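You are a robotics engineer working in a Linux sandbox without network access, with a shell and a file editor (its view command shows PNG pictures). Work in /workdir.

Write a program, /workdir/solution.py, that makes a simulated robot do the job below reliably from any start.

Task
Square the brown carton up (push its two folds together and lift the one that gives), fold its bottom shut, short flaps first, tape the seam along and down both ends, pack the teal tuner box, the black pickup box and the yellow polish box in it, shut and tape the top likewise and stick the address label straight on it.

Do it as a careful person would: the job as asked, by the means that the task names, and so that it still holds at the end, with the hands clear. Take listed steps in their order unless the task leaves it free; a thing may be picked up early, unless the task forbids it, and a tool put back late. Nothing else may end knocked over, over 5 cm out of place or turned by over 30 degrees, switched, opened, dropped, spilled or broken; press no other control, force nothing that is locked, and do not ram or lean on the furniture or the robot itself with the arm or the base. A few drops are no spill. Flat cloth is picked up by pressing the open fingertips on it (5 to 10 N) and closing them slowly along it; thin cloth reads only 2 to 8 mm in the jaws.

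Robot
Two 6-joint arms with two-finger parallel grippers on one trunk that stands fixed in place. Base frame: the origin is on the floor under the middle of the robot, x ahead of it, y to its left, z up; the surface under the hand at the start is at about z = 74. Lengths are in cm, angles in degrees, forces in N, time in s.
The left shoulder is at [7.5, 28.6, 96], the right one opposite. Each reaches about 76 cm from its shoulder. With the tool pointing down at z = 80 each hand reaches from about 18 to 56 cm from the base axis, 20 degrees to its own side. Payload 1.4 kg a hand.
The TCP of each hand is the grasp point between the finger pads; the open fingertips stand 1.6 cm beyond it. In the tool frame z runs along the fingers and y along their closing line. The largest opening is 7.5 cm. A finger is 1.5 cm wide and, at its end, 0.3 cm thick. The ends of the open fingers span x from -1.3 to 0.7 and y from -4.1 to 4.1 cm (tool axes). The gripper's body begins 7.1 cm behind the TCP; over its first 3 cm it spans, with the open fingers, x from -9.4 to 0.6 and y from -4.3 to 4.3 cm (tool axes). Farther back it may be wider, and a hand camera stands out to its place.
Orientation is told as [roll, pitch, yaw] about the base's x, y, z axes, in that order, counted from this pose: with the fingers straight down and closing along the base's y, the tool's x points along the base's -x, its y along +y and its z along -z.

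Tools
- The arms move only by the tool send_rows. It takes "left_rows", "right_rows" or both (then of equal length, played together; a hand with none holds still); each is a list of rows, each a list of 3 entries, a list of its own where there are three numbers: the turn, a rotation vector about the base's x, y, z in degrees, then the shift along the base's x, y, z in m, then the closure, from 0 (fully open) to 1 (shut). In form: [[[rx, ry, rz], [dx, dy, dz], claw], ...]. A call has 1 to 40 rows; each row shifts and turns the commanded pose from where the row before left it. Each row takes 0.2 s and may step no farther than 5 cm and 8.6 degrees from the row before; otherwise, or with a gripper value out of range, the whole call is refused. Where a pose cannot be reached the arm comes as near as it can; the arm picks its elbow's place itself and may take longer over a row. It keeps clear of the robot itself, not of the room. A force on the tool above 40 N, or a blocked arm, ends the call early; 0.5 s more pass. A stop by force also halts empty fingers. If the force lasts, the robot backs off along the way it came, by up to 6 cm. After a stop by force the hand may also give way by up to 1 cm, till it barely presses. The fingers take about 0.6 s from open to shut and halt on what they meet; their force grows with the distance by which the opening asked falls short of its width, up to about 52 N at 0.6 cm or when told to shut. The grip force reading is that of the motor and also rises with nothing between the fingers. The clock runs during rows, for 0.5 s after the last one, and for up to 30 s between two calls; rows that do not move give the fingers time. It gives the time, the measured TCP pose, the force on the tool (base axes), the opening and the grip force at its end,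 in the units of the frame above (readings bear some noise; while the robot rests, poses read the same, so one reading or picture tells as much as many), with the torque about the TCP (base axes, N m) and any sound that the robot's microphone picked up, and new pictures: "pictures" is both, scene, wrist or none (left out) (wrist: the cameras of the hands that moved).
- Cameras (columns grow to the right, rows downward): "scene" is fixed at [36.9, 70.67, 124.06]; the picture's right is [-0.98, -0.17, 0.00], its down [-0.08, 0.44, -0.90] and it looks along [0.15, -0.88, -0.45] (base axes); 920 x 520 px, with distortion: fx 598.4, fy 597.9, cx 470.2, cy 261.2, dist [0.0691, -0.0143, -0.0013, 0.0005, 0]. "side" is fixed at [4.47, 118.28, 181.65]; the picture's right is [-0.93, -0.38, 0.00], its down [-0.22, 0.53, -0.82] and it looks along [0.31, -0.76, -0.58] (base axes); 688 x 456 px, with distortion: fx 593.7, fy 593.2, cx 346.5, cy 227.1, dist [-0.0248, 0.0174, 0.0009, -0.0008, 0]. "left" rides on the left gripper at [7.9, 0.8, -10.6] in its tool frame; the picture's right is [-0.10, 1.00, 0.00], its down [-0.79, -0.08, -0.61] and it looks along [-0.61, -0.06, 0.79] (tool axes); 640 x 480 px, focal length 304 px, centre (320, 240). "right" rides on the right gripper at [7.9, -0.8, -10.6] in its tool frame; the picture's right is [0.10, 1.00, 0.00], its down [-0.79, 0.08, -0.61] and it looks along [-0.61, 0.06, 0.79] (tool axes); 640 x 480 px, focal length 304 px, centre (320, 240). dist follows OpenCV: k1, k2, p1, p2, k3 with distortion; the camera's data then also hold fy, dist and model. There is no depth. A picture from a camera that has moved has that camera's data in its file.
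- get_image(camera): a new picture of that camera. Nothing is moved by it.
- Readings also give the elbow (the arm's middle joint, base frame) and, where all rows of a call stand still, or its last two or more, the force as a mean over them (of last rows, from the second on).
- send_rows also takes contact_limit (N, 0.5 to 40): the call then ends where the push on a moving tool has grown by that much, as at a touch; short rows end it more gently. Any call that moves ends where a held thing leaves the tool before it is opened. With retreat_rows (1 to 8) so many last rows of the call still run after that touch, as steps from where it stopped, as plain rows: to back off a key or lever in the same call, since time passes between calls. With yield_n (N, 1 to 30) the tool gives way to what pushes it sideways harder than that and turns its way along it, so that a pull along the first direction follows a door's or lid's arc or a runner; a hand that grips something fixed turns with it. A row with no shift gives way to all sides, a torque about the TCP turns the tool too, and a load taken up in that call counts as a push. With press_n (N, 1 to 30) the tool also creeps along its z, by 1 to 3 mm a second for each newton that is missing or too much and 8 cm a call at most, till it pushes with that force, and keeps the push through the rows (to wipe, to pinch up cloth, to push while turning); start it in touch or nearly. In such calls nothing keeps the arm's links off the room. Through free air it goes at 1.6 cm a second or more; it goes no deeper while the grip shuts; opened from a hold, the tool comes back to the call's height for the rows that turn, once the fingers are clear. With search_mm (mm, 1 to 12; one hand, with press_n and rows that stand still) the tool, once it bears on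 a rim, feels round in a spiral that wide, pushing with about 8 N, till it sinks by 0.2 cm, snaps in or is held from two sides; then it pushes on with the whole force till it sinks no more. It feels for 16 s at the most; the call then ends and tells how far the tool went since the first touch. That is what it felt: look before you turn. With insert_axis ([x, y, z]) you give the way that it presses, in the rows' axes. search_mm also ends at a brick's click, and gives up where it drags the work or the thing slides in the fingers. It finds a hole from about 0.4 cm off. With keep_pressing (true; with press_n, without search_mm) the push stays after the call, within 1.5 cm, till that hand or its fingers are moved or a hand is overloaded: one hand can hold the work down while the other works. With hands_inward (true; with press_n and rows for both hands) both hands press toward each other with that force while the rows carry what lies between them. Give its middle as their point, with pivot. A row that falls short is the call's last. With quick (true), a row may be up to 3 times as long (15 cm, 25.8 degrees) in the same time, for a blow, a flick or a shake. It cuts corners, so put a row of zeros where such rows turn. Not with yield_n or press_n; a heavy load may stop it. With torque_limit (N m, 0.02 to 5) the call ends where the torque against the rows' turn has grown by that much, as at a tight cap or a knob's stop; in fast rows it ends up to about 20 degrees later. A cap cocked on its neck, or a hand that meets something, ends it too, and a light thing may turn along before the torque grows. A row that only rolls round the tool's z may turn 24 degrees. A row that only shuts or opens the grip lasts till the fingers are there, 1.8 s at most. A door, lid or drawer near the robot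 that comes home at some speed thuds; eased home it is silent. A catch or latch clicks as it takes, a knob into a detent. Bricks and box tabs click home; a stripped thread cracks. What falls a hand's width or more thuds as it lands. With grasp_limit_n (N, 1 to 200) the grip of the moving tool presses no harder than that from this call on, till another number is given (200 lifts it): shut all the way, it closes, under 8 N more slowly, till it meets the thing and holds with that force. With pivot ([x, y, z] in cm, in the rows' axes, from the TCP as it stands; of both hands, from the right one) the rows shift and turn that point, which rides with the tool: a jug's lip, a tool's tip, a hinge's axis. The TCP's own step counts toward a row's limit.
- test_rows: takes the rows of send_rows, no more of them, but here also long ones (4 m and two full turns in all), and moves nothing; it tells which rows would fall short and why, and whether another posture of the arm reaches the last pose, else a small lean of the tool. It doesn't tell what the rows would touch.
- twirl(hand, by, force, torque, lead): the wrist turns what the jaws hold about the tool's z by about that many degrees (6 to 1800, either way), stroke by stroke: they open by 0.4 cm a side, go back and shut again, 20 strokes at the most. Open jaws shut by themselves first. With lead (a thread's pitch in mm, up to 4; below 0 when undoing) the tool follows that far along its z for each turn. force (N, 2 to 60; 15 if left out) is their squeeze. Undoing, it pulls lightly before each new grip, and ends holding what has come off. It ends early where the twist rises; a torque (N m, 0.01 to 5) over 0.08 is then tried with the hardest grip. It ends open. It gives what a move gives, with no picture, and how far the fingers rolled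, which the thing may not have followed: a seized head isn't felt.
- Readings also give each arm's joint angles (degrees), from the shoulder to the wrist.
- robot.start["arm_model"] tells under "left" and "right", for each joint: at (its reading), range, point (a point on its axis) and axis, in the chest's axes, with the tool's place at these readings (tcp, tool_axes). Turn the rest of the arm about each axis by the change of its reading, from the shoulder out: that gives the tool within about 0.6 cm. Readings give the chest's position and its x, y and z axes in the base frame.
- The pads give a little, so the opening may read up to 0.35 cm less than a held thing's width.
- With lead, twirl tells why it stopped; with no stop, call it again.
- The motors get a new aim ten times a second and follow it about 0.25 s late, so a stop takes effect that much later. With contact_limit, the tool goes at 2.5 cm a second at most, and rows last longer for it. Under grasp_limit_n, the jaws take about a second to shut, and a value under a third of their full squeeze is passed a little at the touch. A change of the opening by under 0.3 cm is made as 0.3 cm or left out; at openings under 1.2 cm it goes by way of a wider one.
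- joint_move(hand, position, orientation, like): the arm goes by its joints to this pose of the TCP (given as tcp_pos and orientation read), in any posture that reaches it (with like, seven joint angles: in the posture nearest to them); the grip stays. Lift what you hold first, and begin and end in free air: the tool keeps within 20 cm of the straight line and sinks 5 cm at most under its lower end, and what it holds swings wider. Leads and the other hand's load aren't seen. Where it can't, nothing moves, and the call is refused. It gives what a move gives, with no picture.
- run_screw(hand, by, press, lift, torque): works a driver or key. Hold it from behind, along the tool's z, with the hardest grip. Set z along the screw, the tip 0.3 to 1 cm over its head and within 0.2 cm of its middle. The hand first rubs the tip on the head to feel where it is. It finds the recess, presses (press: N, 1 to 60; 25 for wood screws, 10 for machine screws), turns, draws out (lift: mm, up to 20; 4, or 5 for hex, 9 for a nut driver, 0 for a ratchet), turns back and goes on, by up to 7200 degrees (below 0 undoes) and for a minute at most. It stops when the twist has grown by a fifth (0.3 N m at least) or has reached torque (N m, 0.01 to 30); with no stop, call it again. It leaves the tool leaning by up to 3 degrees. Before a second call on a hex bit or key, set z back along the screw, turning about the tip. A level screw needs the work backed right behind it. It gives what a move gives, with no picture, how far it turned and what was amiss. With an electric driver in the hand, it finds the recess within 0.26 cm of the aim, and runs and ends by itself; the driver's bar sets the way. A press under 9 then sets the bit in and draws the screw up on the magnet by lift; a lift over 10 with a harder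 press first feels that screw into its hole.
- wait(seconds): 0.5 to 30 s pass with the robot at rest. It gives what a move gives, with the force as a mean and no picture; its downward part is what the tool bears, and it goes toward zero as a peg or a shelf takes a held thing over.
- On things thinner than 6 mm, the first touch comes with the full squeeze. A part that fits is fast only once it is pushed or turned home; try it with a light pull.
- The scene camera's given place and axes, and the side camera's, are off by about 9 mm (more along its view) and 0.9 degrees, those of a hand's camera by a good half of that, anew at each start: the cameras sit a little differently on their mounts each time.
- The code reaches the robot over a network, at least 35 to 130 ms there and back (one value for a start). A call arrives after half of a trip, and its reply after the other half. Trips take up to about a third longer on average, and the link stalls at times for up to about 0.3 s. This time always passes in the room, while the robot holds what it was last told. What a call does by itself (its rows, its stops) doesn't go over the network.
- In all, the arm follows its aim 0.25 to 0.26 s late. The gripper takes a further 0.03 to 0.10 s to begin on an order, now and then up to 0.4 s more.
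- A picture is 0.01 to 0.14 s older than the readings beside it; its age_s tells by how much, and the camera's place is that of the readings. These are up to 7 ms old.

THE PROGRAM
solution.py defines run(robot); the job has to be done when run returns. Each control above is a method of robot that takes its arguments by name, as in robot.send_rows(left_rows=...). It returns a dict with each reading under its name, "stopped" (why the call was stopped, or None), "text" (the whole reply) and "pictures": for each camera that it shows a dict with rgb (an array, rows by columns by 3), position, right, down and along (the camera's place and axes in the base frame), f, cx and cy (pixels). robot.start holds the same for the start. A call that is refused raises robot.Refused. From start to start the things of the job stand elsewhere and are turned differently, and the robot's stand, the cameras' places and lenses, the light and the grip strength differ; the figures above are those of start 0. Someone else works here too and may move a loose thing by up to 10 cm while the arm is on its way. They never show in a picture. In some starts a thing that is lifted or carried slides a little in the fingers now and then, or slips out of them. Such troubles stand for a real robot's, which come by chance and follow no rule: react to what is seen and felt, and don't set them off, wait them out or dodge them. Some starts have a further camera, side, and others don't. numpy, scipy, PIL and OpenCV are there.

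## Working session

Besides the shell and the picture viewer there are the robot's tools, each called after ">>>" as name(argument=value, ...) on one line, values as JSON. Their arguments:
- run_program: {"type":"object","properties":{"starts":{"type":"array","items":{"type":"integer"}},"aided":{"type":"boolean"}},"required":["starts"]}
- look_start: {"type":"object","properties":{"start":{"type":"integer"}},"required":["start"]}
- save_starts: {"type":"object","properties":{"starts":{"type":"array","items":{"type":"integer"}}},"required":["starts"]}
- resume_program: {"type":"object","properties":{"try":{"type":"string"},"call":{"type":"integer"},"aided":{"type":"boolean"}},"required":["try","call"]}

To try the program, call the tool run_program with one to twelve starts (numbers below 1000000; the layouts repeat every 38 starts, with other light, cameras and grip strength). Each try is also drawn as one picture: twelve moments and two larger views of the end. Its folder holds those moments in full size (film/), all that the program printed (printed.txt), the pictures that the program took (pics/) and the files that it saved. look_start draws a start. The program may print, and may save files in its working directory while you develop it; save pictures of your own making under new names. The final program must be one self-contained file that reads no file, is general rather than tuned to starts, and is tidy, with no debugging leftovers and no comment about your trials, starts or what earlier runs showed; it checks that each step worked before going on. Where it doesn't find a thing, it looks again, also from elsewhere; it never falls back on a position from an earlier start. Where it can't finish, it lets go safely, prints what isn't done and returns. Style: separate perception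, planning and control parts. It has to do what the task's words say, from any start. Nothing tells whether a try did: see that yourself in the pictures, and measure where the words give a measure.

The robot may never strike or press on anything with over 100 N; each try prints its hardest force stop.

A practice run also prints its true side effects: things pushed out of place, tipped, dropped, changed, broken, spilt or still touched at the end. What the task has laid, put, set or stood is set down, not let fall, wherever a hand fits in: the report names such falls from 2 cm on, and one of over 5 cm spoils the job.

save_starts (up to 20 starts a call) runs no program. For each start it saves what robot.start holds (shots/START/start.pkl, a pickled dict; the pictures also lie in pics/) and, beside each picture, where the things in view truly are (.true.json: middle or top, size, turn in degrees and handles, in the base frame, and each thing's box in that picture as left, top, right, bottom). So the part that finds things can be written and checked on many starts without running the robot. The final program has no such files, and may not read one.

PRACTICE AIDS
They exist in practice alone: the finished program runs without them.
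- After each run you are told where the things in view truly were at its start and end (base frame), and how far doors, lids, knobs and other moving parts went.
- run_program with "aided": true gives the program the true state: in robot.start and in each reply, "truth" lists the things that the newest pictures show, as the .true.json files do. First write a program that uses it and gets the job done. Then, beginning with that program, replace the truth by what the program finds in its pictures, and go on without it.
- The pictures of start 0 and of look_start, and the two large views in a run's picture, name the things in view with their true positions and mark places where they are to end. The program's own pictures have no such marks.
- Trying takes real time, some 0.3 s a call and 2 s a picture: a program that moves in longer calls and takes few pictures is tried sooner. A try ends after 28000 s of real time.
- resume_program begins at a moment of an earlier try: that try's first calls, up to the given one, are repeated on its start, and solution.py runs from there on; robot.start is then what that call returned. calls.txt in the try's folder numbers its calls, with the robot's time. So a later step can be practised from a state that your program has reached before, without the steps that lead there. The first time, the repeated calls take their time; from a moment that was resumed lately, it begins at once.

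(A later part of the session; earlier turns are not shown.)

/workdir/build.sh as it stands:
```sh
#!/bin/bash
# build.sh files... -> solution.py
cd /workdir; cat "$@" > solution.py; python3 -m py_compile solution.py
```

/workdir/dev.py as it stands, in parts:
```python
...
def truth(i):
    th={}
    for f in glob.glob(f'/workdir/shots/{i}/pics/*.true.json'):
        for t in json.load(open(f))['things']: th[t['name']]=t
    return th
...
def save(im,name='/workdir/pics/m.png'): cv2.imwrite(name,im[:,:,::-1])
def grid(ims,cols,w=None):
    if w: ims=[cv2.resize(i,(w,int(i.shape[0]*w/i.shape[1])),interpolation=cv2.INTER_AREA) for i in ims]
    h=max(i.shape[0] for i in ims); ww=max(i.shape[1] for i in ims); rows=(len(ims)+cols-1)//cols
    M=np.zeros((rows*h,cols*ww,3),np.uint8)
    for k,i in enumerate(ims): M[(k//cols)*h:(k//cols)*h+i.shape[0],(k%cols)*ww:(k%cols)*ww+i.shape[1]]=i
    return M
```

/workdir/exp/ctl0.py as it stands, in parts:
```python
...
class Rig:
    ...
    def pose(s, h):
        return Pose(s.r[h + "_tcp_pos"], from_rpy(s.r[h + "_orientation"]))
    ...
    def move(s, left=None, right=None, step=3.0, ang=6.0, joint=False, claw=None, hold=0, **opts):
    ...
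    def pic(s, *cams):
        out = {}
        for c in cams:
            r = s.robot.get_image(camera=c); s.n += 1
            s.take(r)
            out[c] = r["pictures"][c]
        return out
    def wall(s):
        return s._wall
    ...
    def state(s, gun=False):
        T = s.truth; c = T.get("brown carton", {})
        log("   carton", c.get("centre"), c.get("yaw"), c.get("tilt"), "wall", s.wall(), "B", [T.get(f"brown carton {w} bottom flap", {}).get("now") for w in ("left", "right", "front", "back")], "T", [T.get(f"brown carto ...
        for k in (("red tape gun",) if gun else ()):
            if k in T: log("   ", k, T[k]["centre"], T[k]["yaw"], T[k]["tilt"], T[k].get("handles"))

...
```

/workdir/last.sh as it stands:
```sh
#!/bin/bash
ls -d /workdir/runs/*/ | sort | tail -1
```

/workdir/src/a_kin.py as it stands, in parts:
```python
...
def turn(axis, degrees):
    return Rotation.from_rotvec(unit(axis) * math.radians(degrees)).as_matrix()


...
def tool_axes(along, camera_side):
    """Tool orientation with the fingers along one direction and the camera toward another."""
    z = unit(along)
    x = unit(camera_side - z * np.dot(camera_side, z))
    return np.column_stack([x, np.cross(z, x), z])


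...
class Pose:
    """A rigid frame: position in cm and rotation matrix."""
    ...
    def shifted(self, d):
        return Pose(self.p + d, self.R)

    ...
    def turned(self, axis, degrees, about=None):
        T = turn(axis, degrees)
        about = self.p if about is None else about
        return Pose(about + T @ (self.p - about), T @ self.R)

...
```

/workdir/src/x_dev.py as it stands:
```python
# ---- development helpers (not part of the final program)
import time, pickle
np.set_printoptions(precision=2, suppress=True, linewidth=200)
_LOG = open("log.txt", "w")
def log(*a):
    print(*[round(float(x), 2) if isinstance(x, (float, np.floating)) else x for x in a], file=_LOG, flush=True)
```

View /workdir/start0/pics/000_scene.png

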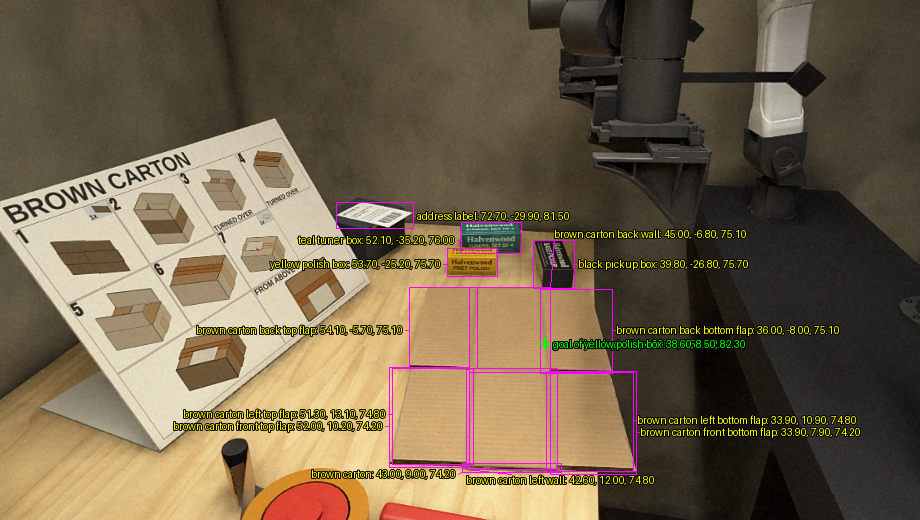

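```bash
cd /workdir; cat exp/e2.py; echo ------; cat exp/e4.py; echo -----; cat exp/e5.py; echo; cat runs/006_start35/calls.txt | head -40; cat runs/006_start35/log.txt | cut -c1-220 | tail -50
```

```text
def run(robot):
    g = Rig(robot)
    g.pic("side")
    c = g.truth["brown carton"]; C = Pose(c["centre"][:2] + [74.0], turn(Z, c["yaw"]))
    ex, ey = C.R[:, 0], C.R[:, 1]
    def tip(p, lean=0):
        R = turn(ey, lean) @ tool_axes(-Z, -ey)
        return Pose(p - R[:, 2] * 1.6, R)
    for d in (0.5, 1.0, 1.5, 2.0):
        g.move(left=tip(C(-11.1, 0, 0.15), -15), right=tip(C(27 - d, 0, 0.25), 15), hold=3, step=0.3)
    g.pic("left", "right"); g.state()
    for ph in (8, 16, 30, 45, 60, 75, 90):
        a = math.radians(ph)
        lean = -15 - max(0, ph - 45) * 0.3
        g.move(left=tip(C(-11.1, 0, 0.15), lean), right=tip(C(9 + 16 * math.cos(a), 0, 16 * math.sin(a) - 0.5), 15), step=0.6, hold=2, pictures="wrist")
        g.state()
    g.pic("scene", "side")
------
def run(robot):
    g = Rig(robot)
    c = g.truth["brown carton"]; C = Pose(c["centre"][:2] + [74.0], turn(Z, c["yaw"]))
    ex, ey = C.R[:, 0], C.R[:, 1]
    def tip(p, lean=0):
        R = turn(ey, lean) @ tool_axes(-Z, -ey)
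        return Pose(p - R[:, 2] * 1.6, R)
    g.move(left=tip(C(-13, 0, 10), -25), right=tip(C(28, 0, 10), 15), claw={"left": 1, "right": 1}, joint=True)
    g.move(left=tip(C(-12.5, 0, 1.5), -25), right=tip(C(28, 0, 1.5), 15))
    g.move(left=tip(C(-12.5, 0, 0.15), -25), right=tip(C(28, 0, 0.5), 15), step=0.5)
    g.move(left=tip(C(-10.0, 0, 0.15), -33), right=tip(C(26.5, 0, 0.6), 25), step=0.4, ang=2, hold=1, pictures="wrist"); g.state()
    g.move(left=tip(C(-9.5, 0, 0.1), -33), right=tip(C(25.5, 0, 0.6), 28), step=0.4, hold=1, pictures="wrist"); g.state()
    def at(ph, pre, lean=28, dz=0, out=0):
        a = math.radians(ph); s = 8 * (1 - math.cos(a)) * 0.6
        return tip(C(-9.5 + s, 0, 0.1), -33), tip(C(12.5 + s + 16 * math.cos(a) - pre + out, 0, 16 * math.sin(a) + dz), lean)
    for ph in (6, 12, 20, 30, 45, 60, 75, 90, 100):
        l, r = at(ph, 3.0 if ph < 25 else 1.5, 28 + max(0, ph - 45) * 0.3)
        g.move(left=l, right=r, step=0.8, pictures="wrist")
        g.state()
    g.pic("scene", "side")
-----
def run(robot):
    g = Rig(robot)
    def frame():
        c = g.truth["brown carton"]; return Pose(c["centre"][:2] + [74.0], turn(Z, c["yaw"]))
    C = frame(); ex, ey = C.R[:, 0], C.R[:, 1]
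    def tip(p, lean=0):
        R = turn(ey, lean) @ tool_axes(-Z, -ey)
        return Pose(p - R[:, 2] * 1.6, R)
    g.move(left=tip(C(-13, 0, 10), -15), right=tip(C(28, 0, 10), 15), claw={"left": 1, "right": 1}, joint=True)
    for ll, rl, lz, rz in [(30, 0, .3, .3), (30, -10, .3, .3), (20, -10, .3, .3), (10, -10, .3, .3), (0, -10, .3, .3), (20, 5, .3, .3), (30, 15, .3, .9), (30, 25, .3, .9), (30, 25, .5, 1.1), (10, 10, .4, .9)]:
        log("== ", ll, rl, lz, rz)
        g.move(left=tip(C(-12.3, 0, 1.5), -min(ll, 25)), right=tip(C(27.8, 0, 1.5), min(rl, 15)), step=1.5)
        g.move(left=tip(C(-11.5, 0, lz), -ll), right=tip(C(27.3, 0, rz), rl), step=0.7)
        # command the deflection that ~20 N brings about, so that the lean stays as planned
        g.move(left=tip(C(-8.0, 0, lz + 0.035 * ll), -ll - 9), right=tip(C(22, 0, rz + 0.035 * rl), rl + 12), step=0.6, hold=1, pictures="scene"); g.state()
        g.move(right=g.cmd["right"].shifted(Z * 2.5), step=0.4, hold=1, pictures="scene"); g.state()
        g.move(right=g.cmd["right"].shifted(Z * -2.5), step=0.6)
        g.move(left=tip(C(-11.5, 0, lz), -ll), right=tip(C(27.3, 0, rz), rl), step=0.8, pictures="scene"); g.state()
        if g.wall() > 5: break
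        C = frame()

1 2.6 s send_rows
2 3.8 s send_rows
3 5.2 s send_rows
4 6.5 s send_rows
5 7.9 s send_rows
6 9.2 s send_rows
7 10.6 s send_rows
8 11.9 s send_rows
9 13.5 s send_rows
10 15.1 s send_rows
11 16.6 s send_rows
12 16.6 s get_image
13 18.6 s send_rows
14 20.1 s send_rows
15 21.7 s send_rows
16 23.2 s send_rows
17 23.3 s get_image
18 23.4 s get_image
19 25.0 s send_rows
20 26.8 s send_rows
21 29.2 s send_rows
22 31.6 s send_rows
23 34.0 s send_rows
24 36.4 s send_rows
25 38.6 s send_rows
26 38.6 s get_image
27 38.7 s get_image
#2 t18.6  l at [46.29 17.04 75.59] [-15.   0.   0.] err [-0.21  0.03 -0.11] [0.3 0.2 0.2] F [4.7, 0.0, 1.2] gap 0.0 
#2 t18.6  r at [ 46.51 -21.51  75.76] [15.  0.  0.] err [ 0.01 -0.1  -0.04] [-0.2 -0.   0.1] F [1.2, -2.7, 2.5] gap 0.0 
#3 t20.1  l at [46.29 17.05 75.59] [-15.   0.   0.] err [-0.21  0.04 -0.11] [0.4 0.2 0.2] F [4.4, 0.8, 2.0] gap 0.0 
#3 t20.1  r at [ 46.49 -21.42  75.75] [14.  0.  0.] err [-0.01 -0.51 -0.05] [-1.   0.1  0.4] F [-4.8, -4.7, 3.3] gap 0.0 
#4 t21.7  l at [46.29 17.07 75.59] [-15.   0.   0.] err [-0.21  0.06 -0.11] [0.5 0.2 0.2] F [3.8, 0.2, 1.9] gap 0.0 
#4 t21.7  r at [ 46.48 -21.29  75.72] [13.  0.  0.] err [-0.02 -0.88 -0.08] [-2.2 -0.   0.5] F [-2.6, -5.7, 6.0] gap 0.0 
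#5 t23.2  l at [46.29 17.09 75.55] [-15.   0.   0.] err [-0.21  0.08 -0.15] [0.5 0.2 0.2] F [3.2, 1.1, 2.4] gap 0.0 
#5 t23.2  r at [ 46.45 -21.2   75.7 ] [12.  0.  1.] err [-0.05 -1.29 -0.1 ] [-3.2  0.1  0.7] F [-3.5, -8.3, 6.6] gap 0.0 
   carton [46.4, 5.7, 74.2] -90.0 0 {'left wall': 2.0, 'left T': 0.0, 'back wall': 178.0, 'left B': 0.0, 'front T': 0.0, 'front B': 0.0, 'back B': 0.0, 'back T': 0.0, 'right wall': 2.0, 'right B': -0.0}
#8 t25.0  l at [46.29 17.16 75.58] [-14.   0.   0.] err [-0.21  0.15 -0.12] [0.7 0.2 0.2] F [2.5, 1.7, 2.9] gap 0.0 
#8 t25.0  r at [ 46.59 -21.09  76.6 ] [11. -0.  1.] err [ 0.09 -1.33 -0.67] [-3.6 -0.2  0.8] F [1.5, -7.0, -2.4] gap 0.0 
   carton [46.5, 5.8, 74.4] -89.0 1 {'left wall': 2.0, 'left T': 0.0, 'back wall': 178.0, 'left B': 0.0, 'front T': 0.0, 'front B': 0.0, 'back B': 0.0, 'back T': 0.0, 'right wall': 2.0, 'right B': -0.0}
#9 t26.8  l at [46.29 17.28 75.57] [-14.   0.   0.] err [-0.21  0.27 -0.13] [1.1 0.2 0.3] F [1.9, 2.4, 2.9] gap 0.0 
#9 t26.8  r at [ 46.53 -20.77  78.8 ] [11. -0.  1.] err [ 0.03 -1.48 -0.66] [-4.  -0.2  0.8] F [0.3, -7.5, -2.1] gap 0.0 
   carton [46.4, 6.0, 75.1] -90.0 4 {'left wall': 2.0, 'left T': 0.0, 'back wall': 178.0, 'left B': 0.0, 'front T': 0.0, 'front B': 0.0, 'back B': 0.0, 'back T': 0.0, 'right wall': 2.0, 'right B': -0.0}
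#10 t29.2  l at [46.29 17.47 75.58] [-14.   0.   0.] err [-0.21  0.46 -0.12] [1.5 0.2 0.3] F [1.9, 2.5, 3.3] gap 0.0 
#10 t29.2  r at [ 46.42 -19.95  82.3 ] [9. 0. 1.] err [-0.08 -2.18 -0.75] [-6.3 -0.1  1.1] F [0.3, -10.5, -0.7] gap 0.0 
   carton [46.4, 6.3, 76.1] -90.0 10 {'left wall': 2.0, 'left T': 0.0, 'back wall': 178.0, 'left B': 0.0, 'front T': 0.0, 'front B': 0.0, 'back B': 0.0, 'back T': 0.0, 'right wall': 2.0, 'right B': -0.0}
#11 t31.6  l at [46.27 17.78 75.56] [-13.   0.   0.] err [-0.23  0.77 -0.14] [2.3 0.2 0.3] F [2.9, 4.9, 3.9] gap 0.0 
#11 t31.6  r at [ 46.22 -18.63  85.72] [6. 0. 1.] err [-0.28 -3.4  -0.64] [-9.   0.2  1.4] F [-1.2, -14.9, 2.1] gap 0.0 
   carton [46.4, 6.8, 77.1] -90.0 15 {'left wall': 2.0, 'left T': 0.0, 'back wall': 178.0, 'left B': 0.0, 'front T': 0.0, 'front B': 0.0, 'back B': 0.0, 'back T': 0.0, 'right wall': 2.0, 'right B': -0.0}
#12 t34.0  l at [46.25 18.73 75.53] [-15.   0.  -0.] err [-0.25  1.6  -0.13] [ 4.9  0.2 -0.1] F [4.3, 6.8, 6.2] gap 0.0 
#12 t34.0  r at [ 46.   -16.52  88.58] [3. 1. 2.] err [-0.5  -4.61 -0.32] [-11.9   0.6   1.8] F [-2.7, -18.5, 5.6] gap 0.0 
   carton [46.3, 8.1, 77.9] -90.0 20 {'left wall': 2.0, 'left T': 0.0, 'back wall': 178.0, 'left B': 0.0, 'front T': 0.0, 'front B': 0.0, 'back B': 0.0, 'back T': 0.0, 'right wall': 2.0, 'right B': -0.0}
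#13 t36.4  l at [46.26 18.95 75.43] [-19.   0.   0.] err [-0.24  1.7  -0.18] [5.1 0.4 0.2] F [-2.9, 7.9, 8.5] gap 0.0 
#13 t36.4  r at [ 45.26 -15.11  90.52] [-3.  2.  2.] err [-1.24 -7.05  0.02] [-17.9   1.9   2.7] F [-3.6, -26.8, 9.1] gap 0.0 
   carton [46.1, 8.5, 78.5] -91.0 23 {'left wall': 2.0, 'left T': 0.0, 'back wall': 178.0, 'left B': 0.0, 'front T': 0.0, 'front B': 0.0, 'back B': 0.0, 'back T': 0.0, 'right wall': 2.0, 'right B': -0.0}
#14 t38.6  l at [46.33 19.43 75.5 ] [-22.   0.  -0.] err [-0.17  2.07 -0.06] [ 6.2  0.1 -0.3] F [3.5, 2.0, 2.0] gap 0.0 stopped in row 8 (right hand): the force on the tool passed its limit at 40 N (the readings are from
#14 t38.6  r at [46.1  -9.35 90.35] [ 1. -0.  2.] err [-0.4  -5.44 -0.7 ] [-14.4  -0.3   1.6] F [-2.4, -1.8, 0.1] gap 0.0 stopped in row 8 (right hand): the force on the tool passed its limit at 40 N (the readings are fr
     ['stops so far: 1, the hardest at 40 N', 'stopped in row 8 (right hand): the force on the tool passed its limit at 40 N (the readings are from after the stop); the commanded pose is now the measured one']
   carton [46.4, 7.7, 74.3] -90.0 1 {'left wall': 68.5, 'left T': 0.0, 'back wall': 111.5, 'left B': 0.0, 'front T': 0.0, 'front B': 0.1, 'back B': 0.0, 'back T': 0.0, 'right wall': 68.5, 'right B': -0.0, 'right T': -0.0
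```

```bash
cd /workdir; cat > exp/e6.py <<'EOF'
def run(robot):
    g = Rig(robot)
    def frame():
        c = g.truth["brown carton"]; return Pose(c["centre"][:2] + [74.0], turn(Z, c["yaw"]))
    C = frame(); ex, ey = C.R[:, 0], C.R[:, 1]
    def tip(p, lean=0):
        R = turn(ey, lean) @ tool_axes(-Z, -ey)
        return Pose(p - R[:, 2] * 1.6, R)
    def err(h): return C.R.T @ (g.pose(h).p - g.cmd[h].p)
    LL, RL = -33, 25
    g.move(left=tip(C(-13, 0, 10), LL), right=tip(C(29, 0, 10), RL), claw={"left": 1, "right": 1}, joint=True)
    g.move(left=tip(C(-12.3, 0, 1.5), LL), right=tip(C(28.2, 0, 1.5), RL))
    z = {"left": 1.5, "right": 1.5}; z0 = {}
    e0 = {h: err(h)[2] for h in z}
    while len(z0) < 2:
        for h in z:
            if h not in z0: z[h] -= 0.5
        g.move(left=tip(C(-12.3, 0, z["left"]), LL), right=tip(C(28.2, 0, z["right"]), RL), step=0.3)
        for h in z:
            if h not in z0 and err(h)[2] - e0[h] > 0.3: z0[h] = z[h] + err(h)[2] - e0[h]
    log("z0", z0)
    for hr in (0.55, 0.3, 0.8):
        log("==", hr)
        g.move(left=tip(C(-12.3, 0, z0["left"] + 0.3), LL), right=tip(C(28.2, 0, z0["right"] + hr), RL), step=0.3)
        g.move(left=tip(C(-10.5, 0, z0["left"] + 0.1), LL), step=0.3)
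        g.move(left=tip(C(-10.5, 0, z0["left"] - 0.5), LL), step=0.3)
        x = 28.2; ex0 = err("right")[0]
        while err("right")[0] - ex0 < 0.5:
            x -= 0.6
            g.move(right=tip(C(x, 0, z0["right"] + hr), RL), step=0.3)
        xc = x + err("right")[0] - ex0
        log("contact", xc)
        def load(F, lift):
            return tip(C(xc - 0.3 * lift * lift / 76, 0, z0["right"] + hr + lift), RL).turned(ey, 0.7 * F, about=None).shifted(-ex * F * 0.23 + Z * F * 0.23 * math.tan(math.radians(RL + 0.35 * F)) * 0.8)
        g.move(right=load(8, 0), step=0.3); g.pic("right"); g.state()
        g.move(right=load(8, 2.5), step=0.4); g.pic("right"); g.state()
        for F in (14, 20, 25, 30, 35):
            r = g.move(right=load(F, 2.5), step=0.4, ang=1.5, hold=1, pictures="scene"); g.state()
            if g.wall() > 5 or r["stopped"]: break
        if g.wall() > 5: break
        g.move(right=load(5, 2.5), step=0.6); g.move(right=load(5, 0), step=0.6)
        g.move(left=tip(C(-10.5, 0, z0["left"] + 0.3), LL), right=tip(C(28.2, 0, z0["right"] + hr), RL), step=0.5)
    g.pic("scene")
EOF
./build.sh src/a_kin.py src/x_dev.py exp/ctl0.py exp/e6.py
```

```text
(no output)
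```

>>> run_program(starts=[35], aided=true)

```text
start 35: the program ran to its end; ended at 89 s after 65 calls; force stops 0; side effects: none; picture: runs/012_start35/film.png
truly, at the start (base frame, cm): brown carton middle [46.5, 5.5, 74.2], turned -90.0 degrees; teal tuner box middle [42.6, -37.8, 76.0], turned 83.0 degrees; brown carton inside top [42.0, 5.5, 82.3], turned -90.0 degrees; black pickup box middle [34.5, -32.0, 75.7], turned -90.0 degrees; yellow polish box middle [48.4, -27.3, 75.7], turned 3.0 degrees; address label middle [63.5, -33.0, 81.5], turned -90.0 degrees; brown carton front bottom flap middle [37.4, 5.5, 74.2], turned to 0.0 degrees (shut 90.0, open 0.0); brown carton left bottom flap middle [37.8, 8.5, 74.8], turned to 0.0 degrees (shut 90.0, open 0.0); brown carton back bottom flap middle [37.4, -10.5, 75.1], turned to 0.0 degrees (shut 90.0, open 0.0); brown carton left wall middle [46.5, 8.5, 74.8], turned to 2.0 degrees (shut 90.0, open 0.0); brown carton back wall middle [46.5, -10.5, 75.1], turned to 178.0 degrees (shut 90.0, open 0.0); brown carton back top flap middle [55.6, -10.5, 75.1], turned to 0.0 degrees (shut 90.0, open 0.0); brown carton left top flap middle [55.2, 8.5, 74.8], turned to 0.0 degrees (shut 90.0, open 0.0); brown carton front top flap middle [55.6, 5.5, 74.2], turned to 0.0 degrees (shut 90.0, open 0.0); red tape gun middle [48.9, 27.2, 76.9], turned 5.0 degrees; label feeder middle [66.1, -33.0, 77.7], turned -90.0 degrees
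truly, at the end (base frame, cm): brown carton middle [46.2, 7.4, 74.2], turned -88.0 degrees; teal tuner box middle [42.6, -37.8, 76.0], turned 83.0 degrees; brown carton inside top [41.8, 7.2, 82.3], turned -88.0 degrees; black pickup box middle [34.5, -32.0, 75.7], turned -90.0 degrees; yellow polish box middle [48.4, -27.4, 75.7], turned 4.0 degrees; address label middle [63.5, -33.0, 81.5], turned -90.0 degrees; brown carton left wall middle [46.1, 10.4, 74.8], turned to 2.0 degrees (shut 90.0, open 0.0); brown carton left top flap middle [54.9, 10.6, 74.8], turned to 0.0 degrees (shut 90.0, open 0.0); brown carton right wall middle [46.8, -11.6, 74.5], turned to 2.0 degrees (shut 90.0, open 0.0); brown carton left bottom flap middle [37.4, 10.1, 74.8], turned to 0.0 degrees (shut 90.0, open 0.0); red tape gun middle [48.9, 27.2, 76.9], turned 5.0 degrees; brown carton front top flap middle [55.4, 7.6, 74.2], turned to 0.0 degrees (shut 90.0, open 0.0); brown carton front bottom flap middle [37.1, 7.1, 74.2], turned to 0.0 degrees (shut 90.0, open 0.0); brown carton right bottom flap middle [38.0, -11.9, 74.5], turned to -0.0 degrees (shut 90.0, open 0.0); brown carton back wall middle [46.7, -8.6, 75.1], turned to 178.0 degrees (shut 90.0, open 0.0); brown carton back bottom flap middle [37.6, -8.9, 75.1], turned to 0.2 degrees (shut 90.0, open 0.0)
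truly, parts that move: brown carton front bottom flap turns from 90 (shut) to 0 (open) degrees: 0 at the start, 0 to 0 on the way, 0 at the end; brown carton left bottom flap turns from 90 (shut) to 0 (open) degrees: 0 at the start, 0 to 0 on the way, 0 at the end; brown carton back bottom flap turns from 90 (shut) to 0 (open) degrees: 0 at the start, 0 to 0.2 on the way, 0.2 at the end; brown carton left wall turns from 90 (shut) to 0 (open) degrees: 2 at the start, 2 to 2 on the way, 2 at the end; brown carton back wall turns from 90 (shut) to 0 (open) degrees: 178 at the start, 178 to 178 on the way, 178 at the end; brown carton back top flap turns from 90 (shut) to 0 (open) degrees: 0 at the start, 0 to 0 on the way, 0 at the end; brown carton left top flap turns from 90 (shut) to 0 (open) degrees: 0 at the start, 0 to 0 on the way, 0 at the end; brown carton front top flap turns from 90 (shut) to 0 (open) degrees: 0 at the start, 0 to 0 on the way, 0 at the end
```

```bash
cd /workdir; cut -c1-170 $(./last.sh)/log.txt | sed 's/B \[.*//' | tail -60
```

```text
#24 t33.1  l at [46.45 16.95 76.31] [-33.   0.   0.] err [-0.05  0.08 -0.15] [ 0.   0.4 -0. ] F [-0.5, 0.3, -1.8] gap 0.0 
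#24 t33.1  r at [ 46.55 -23.19  76.09] [25. -0. -0.] err [0.05 0.19 0.1 ] [ 0.3 -0.1 -0.1] F [-1.9, 1.0, -1.0] gap 0.0 
== 0.3
#25 t34.8  l at [46.53 18.62 76.3 ] [-33.   0.   0.] err [ 0.03 -0.05 -0.16] [-0.   0.2  0.3] F [2.9, 0.1, -1.0] gap 0.0 
#25 t34.8  r at [ 46.48 -23.15  76.01] [25.  0. -0.] err [-0.02  0.23  0.27] [ 0.3 -0.  -0.1] F [0.0, -0.6, 1.3] gap 0.0 
#26 t36.8  l at [46.44 16.92 76.26] [-33.   0.  -0.] err [-0.06  0.05 -0.  ] [-0.1  0.3 -0.1] F [-0.9, 0.7, 0.4] gap 0.0 
#27 t37.7  l at [46.45 16.89 76.06] [-33.   0.  -0.] err [-0.05  0.02  0.4 ] [-0.4  0.2 -0.1] F [-1.4, 0.5, 4.9] gap 0.0 
#28 t38.6  r at [ 46.52 -22.63  75.95] [25. -0.  0.] err [0.02 0.15 0.21] [ 0.3 -0.3  0.4] F [1.7, -0.7, 0.4] gap 0.0 
#29 t39.6  r at [ 46.46 -22.02  75.88] [25. -0.  0.] err [-0.04  0.16  0.14] [ 0.3 -0.1  0.4] F [-2.6, 0.4, 1.2] gap 0.0 
#30 t40.5  r at [ 46.46 -21.61  75.82] [25. -0.  0.] err [-0.04 -0.03  0.08] [ 0.  -0.1  0.4] F [1.8, -2.7, 3.3] gap 0.0 
#31 t41.5  r at [ 46.43 -21.44  75.85] [24.  0.  0.] err [-0.07 -0.46  0.11] [-1.  -0.   0.2] F [3.6, -4.2, 3.1] gap 0.0 
contact 26.48
#32 t43.0  r at [ 46.52 -20.65  76.1 ] [28.  0.  0.] err [ 0.02 -0.83 -0.42] [-3. -0. -0.] F [1.5, -2.7, -1.6] gap 0.0 
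   carton [46.5, 6.8, 74.2] -89.0 0 wall 2.0 
#34 t45.0  r at [ 46.58 -20.55  78.55] [28. -0.  0.] err [ 0.08 -0.76 -0.47] [-2.7 -0.2  0.1] F [3.5, -2.2, -0.9] gap 0.0 
   carton [46.5, 6.9, 74.9] -89.0 4 wall 2.0 
#36 t46.6  r at [ 46.58 -20.36  78.74] [29. -0.  0.] err [ 0.08 -1.95 -0.98] [-6.2 -0.3  0.3] F [-2.5, -6.7, 0.2] gap 0.0 
   carton [46.5, 6.9, 74.9] -89.0 4 wall 2.0 
#37 t48.4  r at [ 46.66 -19.9   78.92] [30. -1.  0.] err [ 0.16 -2.87 -1.62] [-9.4 -1.   0.4] F [2.7, -12.2, -0.1] gap 0.0 
   carton [46.5, 7.2, 75.0] -89.0 4 wall 2.0 
#38 t50.0  r at [ 46.75 -19.46  79.18] [31. -1.  1.] err [ 0.25 -3.58 -2.13] [-11.8  -1.4   0.7] F [-1.0, -15.3, 0.4] gap 0.0 
   carton [46.5, 7.5, 75.0] -89.0 5 wall 2.0 
#39 t51.5  r at [ 46.82 -18.91  79.48] [32. -2.  1.] err [ 0.32 -4.18 -2.7 ] [-13.9  -1.9   0.3] F [-1.1, -17.5, -1.8] gap 0.0 
   carton [46.5, 8.0, 75.1] -88.0 5 wall 2.0 
#40 t53.1  r at [ 47.08 -18.39  79.77] [33. -3.  1.] err [ 0.58 -4.81 -3.37] [-16.5  -2.7   0.2] F [3.1, -22.1, -0.8] gap 0.0 
   carton [46.5, 8.3, 75.2] -88.0 5 wall 2.0 
#41 t56.5  r at [ 46.57 -20.49  78.67] [28. -0. -0.] err [ 0.07 -0.01 -0.03] [-0.4 -0.4 -0.1] F [0.5, 0.2, -0.8] gap 0.0 
#42 t58.0  r at [ 46.53 -20.51  76.23] [28. -0. -0.] err [ 0.03 -0.    0.03] [-0.5 -0.1 -0.1] F [-5.2, -1.4, 0.4] gap 0.0 
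#43 t59.8  l at [46.31 16.97 76.27] [-33.   1.  -0.] err [-0.19  0.1  -0.19] [-0.2  0.5  0. ] F [4.8, 1.1, -1.1] gap 0.0 
#43 t59.8  r at [ 46.64 -23.03  75.86] [25. -0. -0.] err [0.14 0.35 0.12] [ 0.3 -0.3 -0.2] F [1.6, 0.3, 0.3] gap 0.0 
== 0.8
#44 t61.5  l at [46.61 18.67 76.4 ] [-33.   0.   0.] err [ 0.11 -0.   -0.06] [-0.1  0.1  0.3] F [-2.4, -0.4, -0.2] gap 0.0 
#44 t61.5  r at [ 46.51 -23.04  76.06] [25.  0. -0.] err [ 0.01  0.34 -0.18] [ 0.3  0.1 -0.2] F [1.2, 0.8, -2.1] gap 0.0 
#45 t63.5  l at [46.53 16.88 76.32] [-33.   0.  -0.] err [0.03 0.01 0.06] [-0.2  0.2 -0.1] F [0.6, 0.4, 1.3] gap 0.0 
#46 t64.4  l at [46.51 16.84 76.05] [-33.   0.   0.] err [ 0.01 -0.03  0.39] [-0.4  0.2  0. ] F [-4.3, 1.2, 6.7] gap 0.0 
#47 t65.4  r at [ 46.45 -22.57  76.11] [25.  0.  0.] err [-0.05  0.21 -0.13] [0.4 0.1 0.3] F [-0.8, -0.3, -0.9] gap 0.0 
#48 t66.3  r at [ 46.36 -21.97  76.15] [25.  0.  0.] err [-0.14  0.21 -0.09] [0.4 0.2 0.3] F [0.7, 0.1, -0.8] gap 0.0 
#49 t67.3  r at [ 46.31 -21.37  76.13] [25.  0.  0.] err [-0.19  0.21 -0.11] [0.4 0.2 0.3] F [-1.2, -1.2, -0.3] gap 0.0 
#50 t68.2  r at [ 46.33 -20.83  76.16] [25.  0.  0.] err [-0.17  0.15 -0.08] [0.4 0.2 0.3] F [-1.2, -0.2, -0.7] gap 0.0 
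#51 t69.2  r at [ 46.35 -20.42  76.09] [25.  0.  1.] err [-0.15 -0.04 -0.15] [-0.3  0.2  0.5] F [-2.8, -1.6, 0.6] gap 0.0 
#52 t70.2  r at [ 46.34 -20.31  76.04] [24.  0.  0.] err [-0.16 -0.53 -0.2 ] [-1.4  0.1  0.5] F [3.5, -4.2, 1.0] gap 0.0 
contact 25.47
#53 t71.8  r at [ 46.47 -20.24  76.21] [26. -0.  0.] err [-0.03 -1.43 -0.81] [-5.1 -0.1 -0. ] F [-1.3, -4.8, -0.2] gap 0.0 
   carton [46.4, 7.1, 74.2] -89.0 0 wall 2.0 
#55 t73.8  r at [ 46.57 -20.15  78.54] [26. -0.  0.] err [ 0.07 -1.37 -0.98] [-4.7 -0.2 -0. ] F [0.1, -4.6, -2.4] gap 0.0 
   carton [46.4, 7.1, 74.9] -88.0 4 wall 2.0 
#57 t75.4  r at [ 46.51 -19.88  78.83] [27. -1.  0.] err [ 0.01 -2.48 -1.39] [-8.  -0.6  0.4] F [2.1, -9.9, -1.7] gap 0.0 
   carton [46.4, 7.2, 74.9] -88.0 4 wall 2.0 
#58 t77.1  r at [ 46.51 -19.42  79.04] [28. -1.  1.] err [ 0.01 -3.4  -2.  ] [-11.1  -1.2   0.6] F [4.9, -14.3, -0.7] gap 0.0 
   carton [46.3, 7.5, 75.0] -88.0 4 wall 2.0 
#59 t78.7  r at [ 46.7  -18.87  79.36] [29. -2.  1.] err [ 0.2  -4.   -2.45] [-13.4  -1.7   0.5] F [-2.2, -16.5, 0.6] gap 0.0 
   carton [46.4, 8.0, 75.1] -88.0 5 wall 2.0 
#60 t80.3  r at [ 46.89 -18.37  79.63] [30. -2.  1.] err [ 0.39 -4.65 -3.05] [-15.7  -2.2   0.5] F [3.6, -20.1, -0.4] gap 0.0 
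   carton [46.4, 8.3, 75.2] -88.0 5 wall 2.0 
#61 t81.8  r at [ 47.01 -17.79  79.92] [31. -3.  0.] err [ 0.51 -5.22 -3.72] [-18.1  -2.8  -0.2] F [5.0, -25.3, 0.6] gap 0.0 
   carton [46.5, 8.8, 75.2] -87.0 6 wall 2.0 
#62 t85.2  r at [ 46.53 -19.72  79.  ] [27. -0.  0.] err [ 0.03 -0.25 -0.2 ] [-1.2 -0.5 -0. ] F [2.2, -1.8, -0.1] gap 0.0 
#63 t86.8  r at [ 46.52 -19.84  76.63] [27.  0.  0.] err [ 0.02 -0.34 -0.07] [-1.7 -0.   0.1] F [-0.8, -3.2, 0.7] gap 0.0 
#64 t89.0  l at [46.41 16.98 76.23] [-33.   0.  -0.] err [-0.09  0.11 -0.23] [ 0.1  0.3 -0.1] F [-2.5, 0.1, -0.4] gap 0.0 
#64 t89.0  r at [ 46.58 -22.92  76.34] [25.  0. -0.] err [0.08 0.46 0.1 ] [ 0.4 -0.  -0.5] F [1.0, -0.2, 0.0] gap 0.0 
```

```bash
cd /workdir; cat > exp/e7.py <<'EOF'
def run(robot):
    g = Rig(robot)
    C = Pose((46.4, 5.7, 74.0), turn(Z, -90)); ex, ey = C.R[:, 0], C.R[:, 1]
    def tip(p, lean=0):
        R = turn(ey, lean) @ tool_axes(-Z, -ey)
        return Pose(p - R[:, 2] * 1.6, R)
    def at(ph):
        a = math.radians(ph); lean = -15 - max(0, ph - 45) * 0.3
        return tip(C(-11.1, 0, 0.15), lean), tip(C(9 + 16 * math.cos(a), 0, 16 * math.sin(a) - 0.5), 15)
    g.cmd["left"], g.cmd["right"] = at(75)
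    g.pic("left", "right", "side"); g.state()
    for ph in np.arange(76, 91, 1.5):
        l, r = at(ph)
        r = g.move(left=l, right=r, step=0.2, hold=2, pictures="wrist"); g.state()
        if g.wall() > 5 or r["stopped"]: break
    g.pic("scene")
EOF
./build.sh src/a_kin.py src/x_dev.py exp/ctl0.py exp/e7.py
```

```text
(no output)
```

>>> resume_program(try="runs/006_start35", call=24, aided=true)

```text
start 35: the program ran to its end; ended at 49 s after 12 calls; force stops 0; side effects: post carton right is still touched; post carton left is still touched; post gun is still touched; picture: runs/013_start35/film.png
truly, at the start (base frame, cm): brown carton middle [46.5, 5.5, 74.2], turned -90.0 degrees; teal tuner box middle [42.6, -37.8, 76.0], turned 83.0 degrees; brown carton inside top [42.0, 5.5, 82.3], turned -90.0 degrees; black pickup box middle [34.5, -32.0, 75.7], turned -90.0 degrees; yellow polish box middle [48.4, -27.3, 75.7], turned 3.0 degrees; address label middle [63.5, -33.0, 81.5], turned -90.0 degrees; brown carton front bottom flap middle [37.4, 5.5, 74.2], turned to 0.0 degrees (shut 90.0, open 0.0); brown carton left bottom flap middle [37.8, 8.5, 74.8], turned to 0.0 degrees (shut 90.0, open 0.0); brown carton back bottom flap middle [37.4, -10.5, 75.1], turned to 0.0 degrees (shut 90.0, open 0.0); brown carton left wall middle [46.5, 8.5, 74.8], turned to 2.0 degrees (shut 90.0, open 0.0); brown carton back wall middle [46.5, -10.5, 75.1], turned to 178.0 degrees (shut 90.0, open 0.0); brown carton back top flap middle [55.6, -10.5, 75.1], turned to 0.0 degrees (shut 90.0, open 0.0); brown carton left top flap middle [55.2, 8.5, 74.8], turned to 0.0 degrees (shut 90.0, open 0.0); brown carton front top flap middle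 [55.6, 5.5, 74.2], turned to 0.0 degrees (shut 90.0, open 0.0); red tape gun middle [48.9, 27.2, 76.9], turned 5.0 degrees; label feeder middle [66.1, -33.0, 77.7], turned -90.0 degrees
truly, at the end (base frame, cm): brown carton middle [46.5, 7.8, 74.2], turned -89.0 degrees; brown carton inside top [42.0, 7.7, 82.4], turned -89.0 degrees; black pickup box middle [34.5, -32.0, 75.7], turned -90.0 degrees; yellow polish box middle [48.4, -27.3, 75.7], turned 3.0 degrees; address label middle [63.5, -33.0, 81.5], turned -90.0 degrees; brown carton left wall middle [46.4, 18.2, 82.5], turned to 84.1 degrees (shut 90.0, open 0.0); brown carton right wall middle [46.7, -4.2, 82.3], turned to 84.1 degrees (shut 90.0, open 0.0); red tape gun middle [48.8, 27.5, 76.9], turned 6.0 degrees; brown carton left bottom flap middle [37.6, 18.1, 82.5], turned to 0.0 degrees (shut 90.0, open 0.0); brown carton left top flap middle [55.1, 18.3, 82.5], turned to 0.0 degrees (shut 90.0, open 0.0); brown carton back wall middle [46.5, 6.1, 90.5], turned to 95.9 degrees (shut 90.0, open 0.0); brown carton right bottom flap middle [37.9, -4.3, 82.3], turned to -0.0 degrees (shut 90.0, open 0.0); brown carton right top flap middle [55.4, -4.1, 82.3], turned to -0.0 degrees (shut 90.0, open 0.0); brown carton back bottom flap middle [37.4, 6.0, 90.5], turned to 0.0 degrees (shut 90.0, open 0.0); brown carton front bottom flap middle [37.4, 7.7, 74.3], turned to 0.6 degrees (shut 90.0, open 0.0); brown carton back top flap middle [55.7, 6.3, 90.5], turned to 0.0 degrees (shut 90.0, open 0.0)
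truly, parts that move: brown carton front bottom flap turns from 90 (shut) to 0 (open) degrees: 0 at the start, 0 to 0.6 on the way, 0.6 at the end; brown carton left bottom flap turns from 90 (shut) to 0 (open) degrees: 0 at the start, 0 to 0 on the way, 0 at the end; brown carton back bottom flap turns from 90 (shut) to 0 (open) degrees: 0 at the start, 0 to 0 on the way, 0 at the end; brown carton left wall turns from 90 (shut) to 0 (open) degrees: 2 at the start, 2 to 84.1 on the way, 84.1 at the end; brown carton back wall turns from 90 (shut) to 0 (open) degrees: 178 at the start, 95.9 to 178 on the way, 95.9 at the end; brown carton back top flap turns from 90 (shut) to 0 (open) degrees: 0 at the start, 0 to 0 on the way, 0 at the end; brown carton left top flap turns from 90 (shut) to 0 (open) degrees: 0 at the start, 0 to 0 on the way, 0 at the end; brown carton front top flap turns from 90 (shut) to 0 (open) degrees: 0 at the start, 0 to 0 on the way, 0 at the end
```

```bash
cd /workdir; cut -c1-170 $(./last.sh)/log.txt | sed 's/B \[.*//' | tail -60; ls $(./last.sh)/pics | head
```

```text
   carton [46.1, 8.5, 78.5] -91.0 23 wall 2.0 
#4 t38.0  l at [46.27 18.96 75.43] [-19.   0.   0.] err [-0.13  1.5  -0.18] [5.1 0.3 0.2] F [3.3, 8.8, 9.7] gap 0.0 
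#4 t38.0  r at [ 45.21 -15.06  90.51] [-3.  2.  2.] err [-1.19 -7.48 -0.06] [-18.2   1.9   2.7] F [-2.2, -26.5, 10.3] gap 0.0 
   carton [46.1, 8.5, 78.5] -91.0 23 wall 2.0 
#5 t39.5  l at [46.28 18.98 75.41] [-20.   1.   0.] err [-0.12  1.51 -0.19] [4.7 0.5 0.1] F [-2.1, 8.7, 9.8] gap 0.0 
#5 t39.5  r at [ 45.06 -14.88  90.72] [-4.  2.  2.] err [-1.34 -7.7   0.05] [-19.    2.1   2.6] F [-4.3, -28.6, 10.1] gap 0.0 
   carton [46.1, 8.5, 78.6] -92.0 23 wall 2.0 
#6 t41.1  l at [46.27 19.   75.43] [-20.   0.   0.] err [-0.13  1.52 -0.17] [5.1 0.3 0.1] F [4.0, 9.0, 9.1] gap 0.0 
#6 t41.1  r at [ 45.   -14.72  90.84] [-5.  3.  2.] err [-1.4  -7.95  0.09] [-19.8   2.4   2.7] F [-3.8, -28.5, 10.8] gap 0.0 
   carton [46.1, 8.6, 78.7] -92.0 24 wall 2.0 
#7 t42.7  l at [46.24 19.02 75.39] [-20.   0.   0.] err [-0.16  1.53 -0.2 ] [5.3 0.2 0.1] F [3.8, 9.3, 9.4] gap 0.0 
#7 t42.7  r at [ 44.88 -14.64  91.  ] [-5.  3.  2.] err [-1.52 -8.29  0.17] [-20.5   2.6   2.9] F [-3.6, -30.3, 10.8] gap 0.0 
   carton [46.0, 8.6, 78.7] -92.0 24 wall 2.0 
#8 t44.3  l at [46.23 19.12 75.41] [-21.   0.  -0.] err [-0.17  1.62 -0.18] [ 5.3  0.1 -0.3] F [1.5, 9.2, 10.1] gap 0.0 
#8 t44.3  r at [ 45.3  -14.49  90.95] [-6.  2.  2.] err [-1.1  -8.55  0.06] [-21.    1.8   2.6] F [3.2, -28.5, 12.9] gap 0.0 
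   carton [46.2, 8.7, 78.7] -91.0 24 wall 2.0 
#9 t45.8  l at [46.23 19.12 75.41] [-21.   0.  -0.] err [-0.17  1.6  -0.17] [ 5.8  0.1 -0.3] F [1.6, 9.0, 11.2] gap 0.0 
#9 t45.8  r at [ 45.66 -14.32  91.02] [-7.  1.  2.] err [-0.74 -8.79  0.08] [-21.7   0.7   2.5] F [-3.1, -32.2, 11.9] gap 0.0 
   carton [46.3, 8.7, 78.7] -90.0 24 wall 2.0 
#10 t47.4  l at [46.23 19.34 75.39] [-21.   0.  -1.] err [-0.17  1.81 -0.19] [ 6.1  0.1 -0.7] F [-4.6, 12.2, 13.0] gap 0.0 
#10 t47.4  r at [ 46.1  -14.04  91.  ] [-7.  0.  2.] err [-0.3  -8.93  0.02] [-22.1  -0.4   2.5] F [2.6, -30.4, 13.2] gap 0.0 
   carton [46.4, 9.0, 78.7] -90.0 24 wall 2.0 
#11 t49.0  l at [46.21 19.32 75.41] [-21.   0.  -0.] err [-0.19  1.78 -0.16] [ 6.1  0.2 -0.4] F [-0.9, 10.3, 12.8] gap 0.0 
#11 t49.0  r at [46.4  -5.27 90.91] [14.  0.  0.] err [ 0.   -0.58 -0.11] [-1.3  0.1  0.2] F [-4.5, -3.7, 1.1] gap 0.0 
   carton [46.5, 7.8, 74.2] -89.0 0 wall 84.0 
032_left.json
032_left.png
032_right.json
032_right.png
033_left.json
033_left.png
034_right.json
034_right.png
035_side.json
035_side.png
```

```bash
cd /workdir; ls runs/013_start35/pics/*.png | tr '\n' ' '; python3 - <<'EOF'
exec(open('dev.py').read())
ims=[]
for n in ('041_left','041_right'):
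    im=load(f'runs/013_start35/pics/{n}.png')['rgb']
    ims.append(cv2.resize(im[160:400,200:440],None,fx=3,fy=3,interpolation=cv2.INTER_CUBIC))
save(grid(ims,2))
EOF
```

```text
runs/013_start35/pics/032_left.png runs/013_start35/pics/032_right.png runs/013_start35/pics/033_left.png runs/013_start35/pics/034_right.png runs/013_start35/pics/035_side.png runs/013_start35/pics/036_left.png runs/013_start35/pics/036_right.png runs/013_start35/pics/037_left.png runs/013_start35/pics/037_right.png runs/013_start35/pics/039_left.png runs/013_start35/pics/039_right.png runs/013_start35/pics/040_left.png runs/013_start35/pics/040_right.png runs/013_start35/pics/041_left.png runs/013_start35/pics/041_right.png runs/013_start35/pics/042_left.png runs/013_start35/pics/042_right.png runs/013_start35/pics/044_left.png runs/013_start35/pics/044_right.png runs/013_start35/pics/045_left.png runs/013_start35/pics/045_right.png runs/013_start35/pics/046_scene.png 
```

View /workdir/pics/m.png

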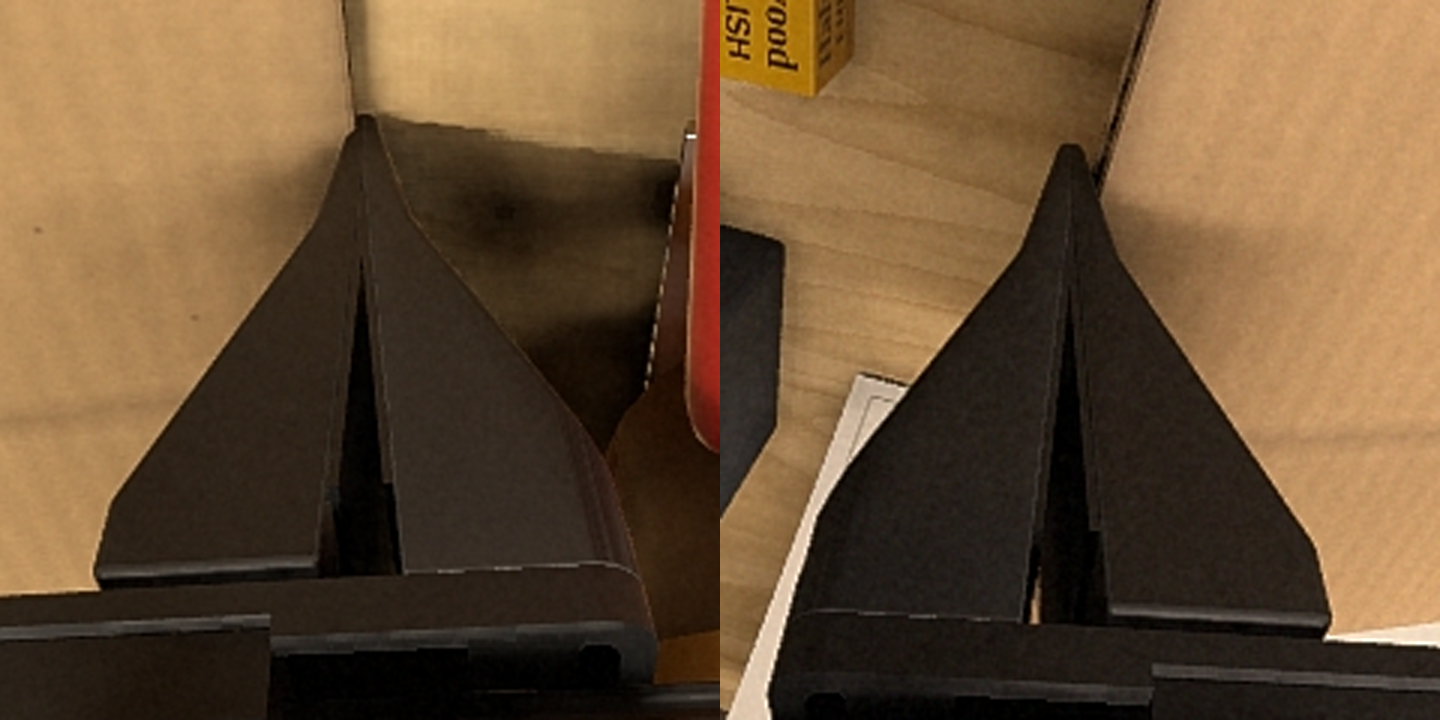

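```bash
cd /workdir; ls runs/012_start35/pics/*.png | tr '\n' ' '; python3 - <<'EOF'
exec(open('dev.py').read())
ims=[]
for f in sorted(glob.glob('runs/012_start35/pics/*_right.png'))[1:7]:
    im=load(f)['rgb']
    ims.append(cv2.resize(im[175:255,280:360],None,fx=5,fy=5,interpolation=cv2.INTER_CUBIC))
save(grid(ims,3))
EOF
```

```text
runs/012_start35/pics/000_left.png runs/012_start35/pics/000_right.png runs/012_start35/pics/000_scene.png runs/012_start35/pics/000_side.png runs/012_start35/pics/017_right.png runs/012_start35/pics/019_right.png runs/012_start35/pics/020_scene.png runs/012_start35/pics/021_scene.png runs/012_start35/pics/022_scene.png runs/012_start35/pics/023_scene.png runs/012_start35/pics/024_scene.png runs/012_start35/pics/038_right.png runs/012_start35/pics/041_right.png runs/012_start35/pics/042_scene.png runs/012_start35/pics/043_scene.png runs/012_start35/pics/044_scene.png runs/012_start35/pics/045_scene.png runs/012_start35/pics/046_scene.png runs/012_start35/pics/063_right.png runs/012_start35/pics/065_right.png runs/012_start35/pics/066_scene.png runs/012_start35/pics/067_scene.png runs/012_start35/pics/068_scene.png runs/012_start35/pics/069_scene.png runs/012_start35/pics/070_scene.png runs/012_start35/pics/075_scene.png 
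```

View /workdir/pics/m.png

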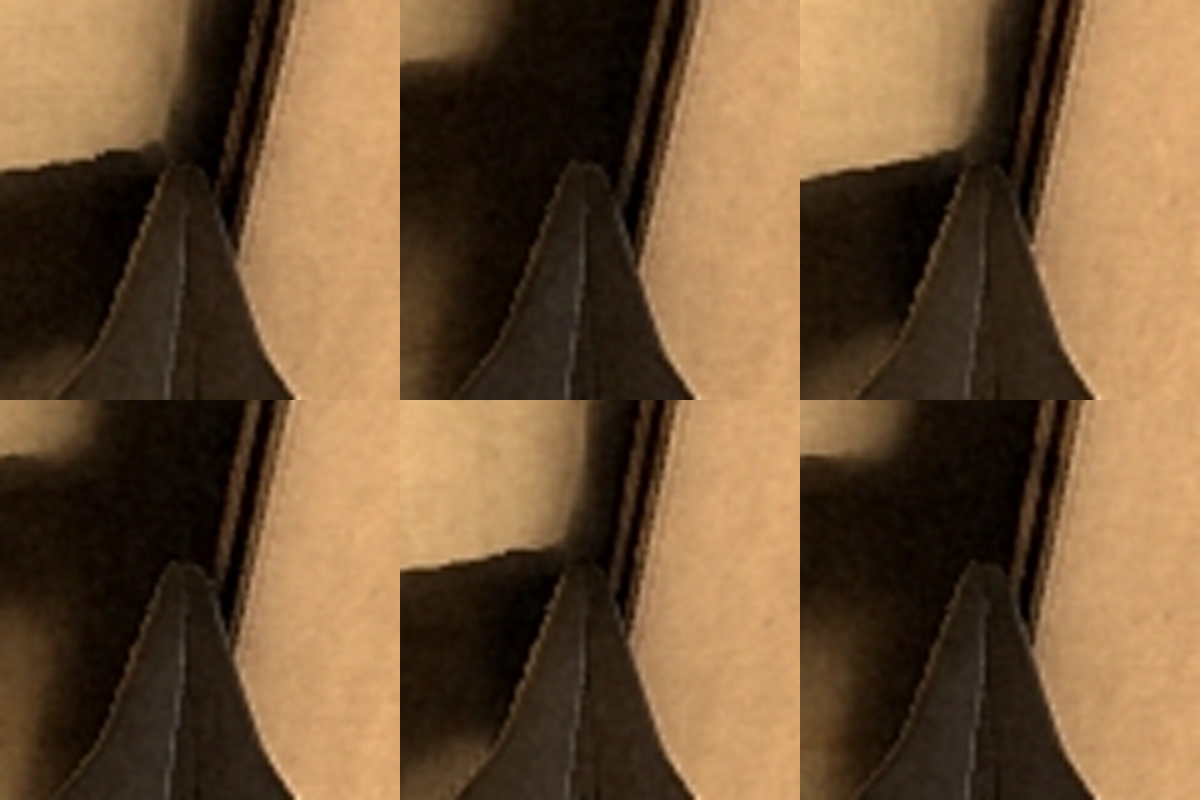

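```bash
cd /workdir; python3 - <<'EOF'
s=open('exp/e6.py').read()
s=s.replace("for hr in (0.55, 0.3, 0.8):","for hr in (1.0, 1.15, 1.3, 1.45, 1.6):")
s=s.replace("LL, RL = -33, 25","LL, RL = -33, 33")
s=s.replace('g.move(right=load(8, 0), step=0.3); g.pic("right"); g.state()','g.move(right=load(8, 0), step=0.3)')
s=s.replace('g.move(right=load(8, 2.5), step=0.4); g.pic("right"); g.state()','g.move(right=load(8, 2.5), step=0.4); g.pic("right", "left"); g.state()')
s=s.replace("for F in (14, 20, 25, 30, 35):","for F in (16, 24, 32):").replace('hold=1, pictures="scene"','hold=1, pictures="wrist"')
s=s.replace("while err(\"right\")[0] - ex0 < 0.5:","while err(\"right\")[0] - ex0 < 0.5 and x > 23:")
open('exp/e6.py','w').write(s)
EOF
./build.sh src/a_kin.py src/x_dev.py exp/ctl0.py exp/e6.py
```

```text
(no output)
```

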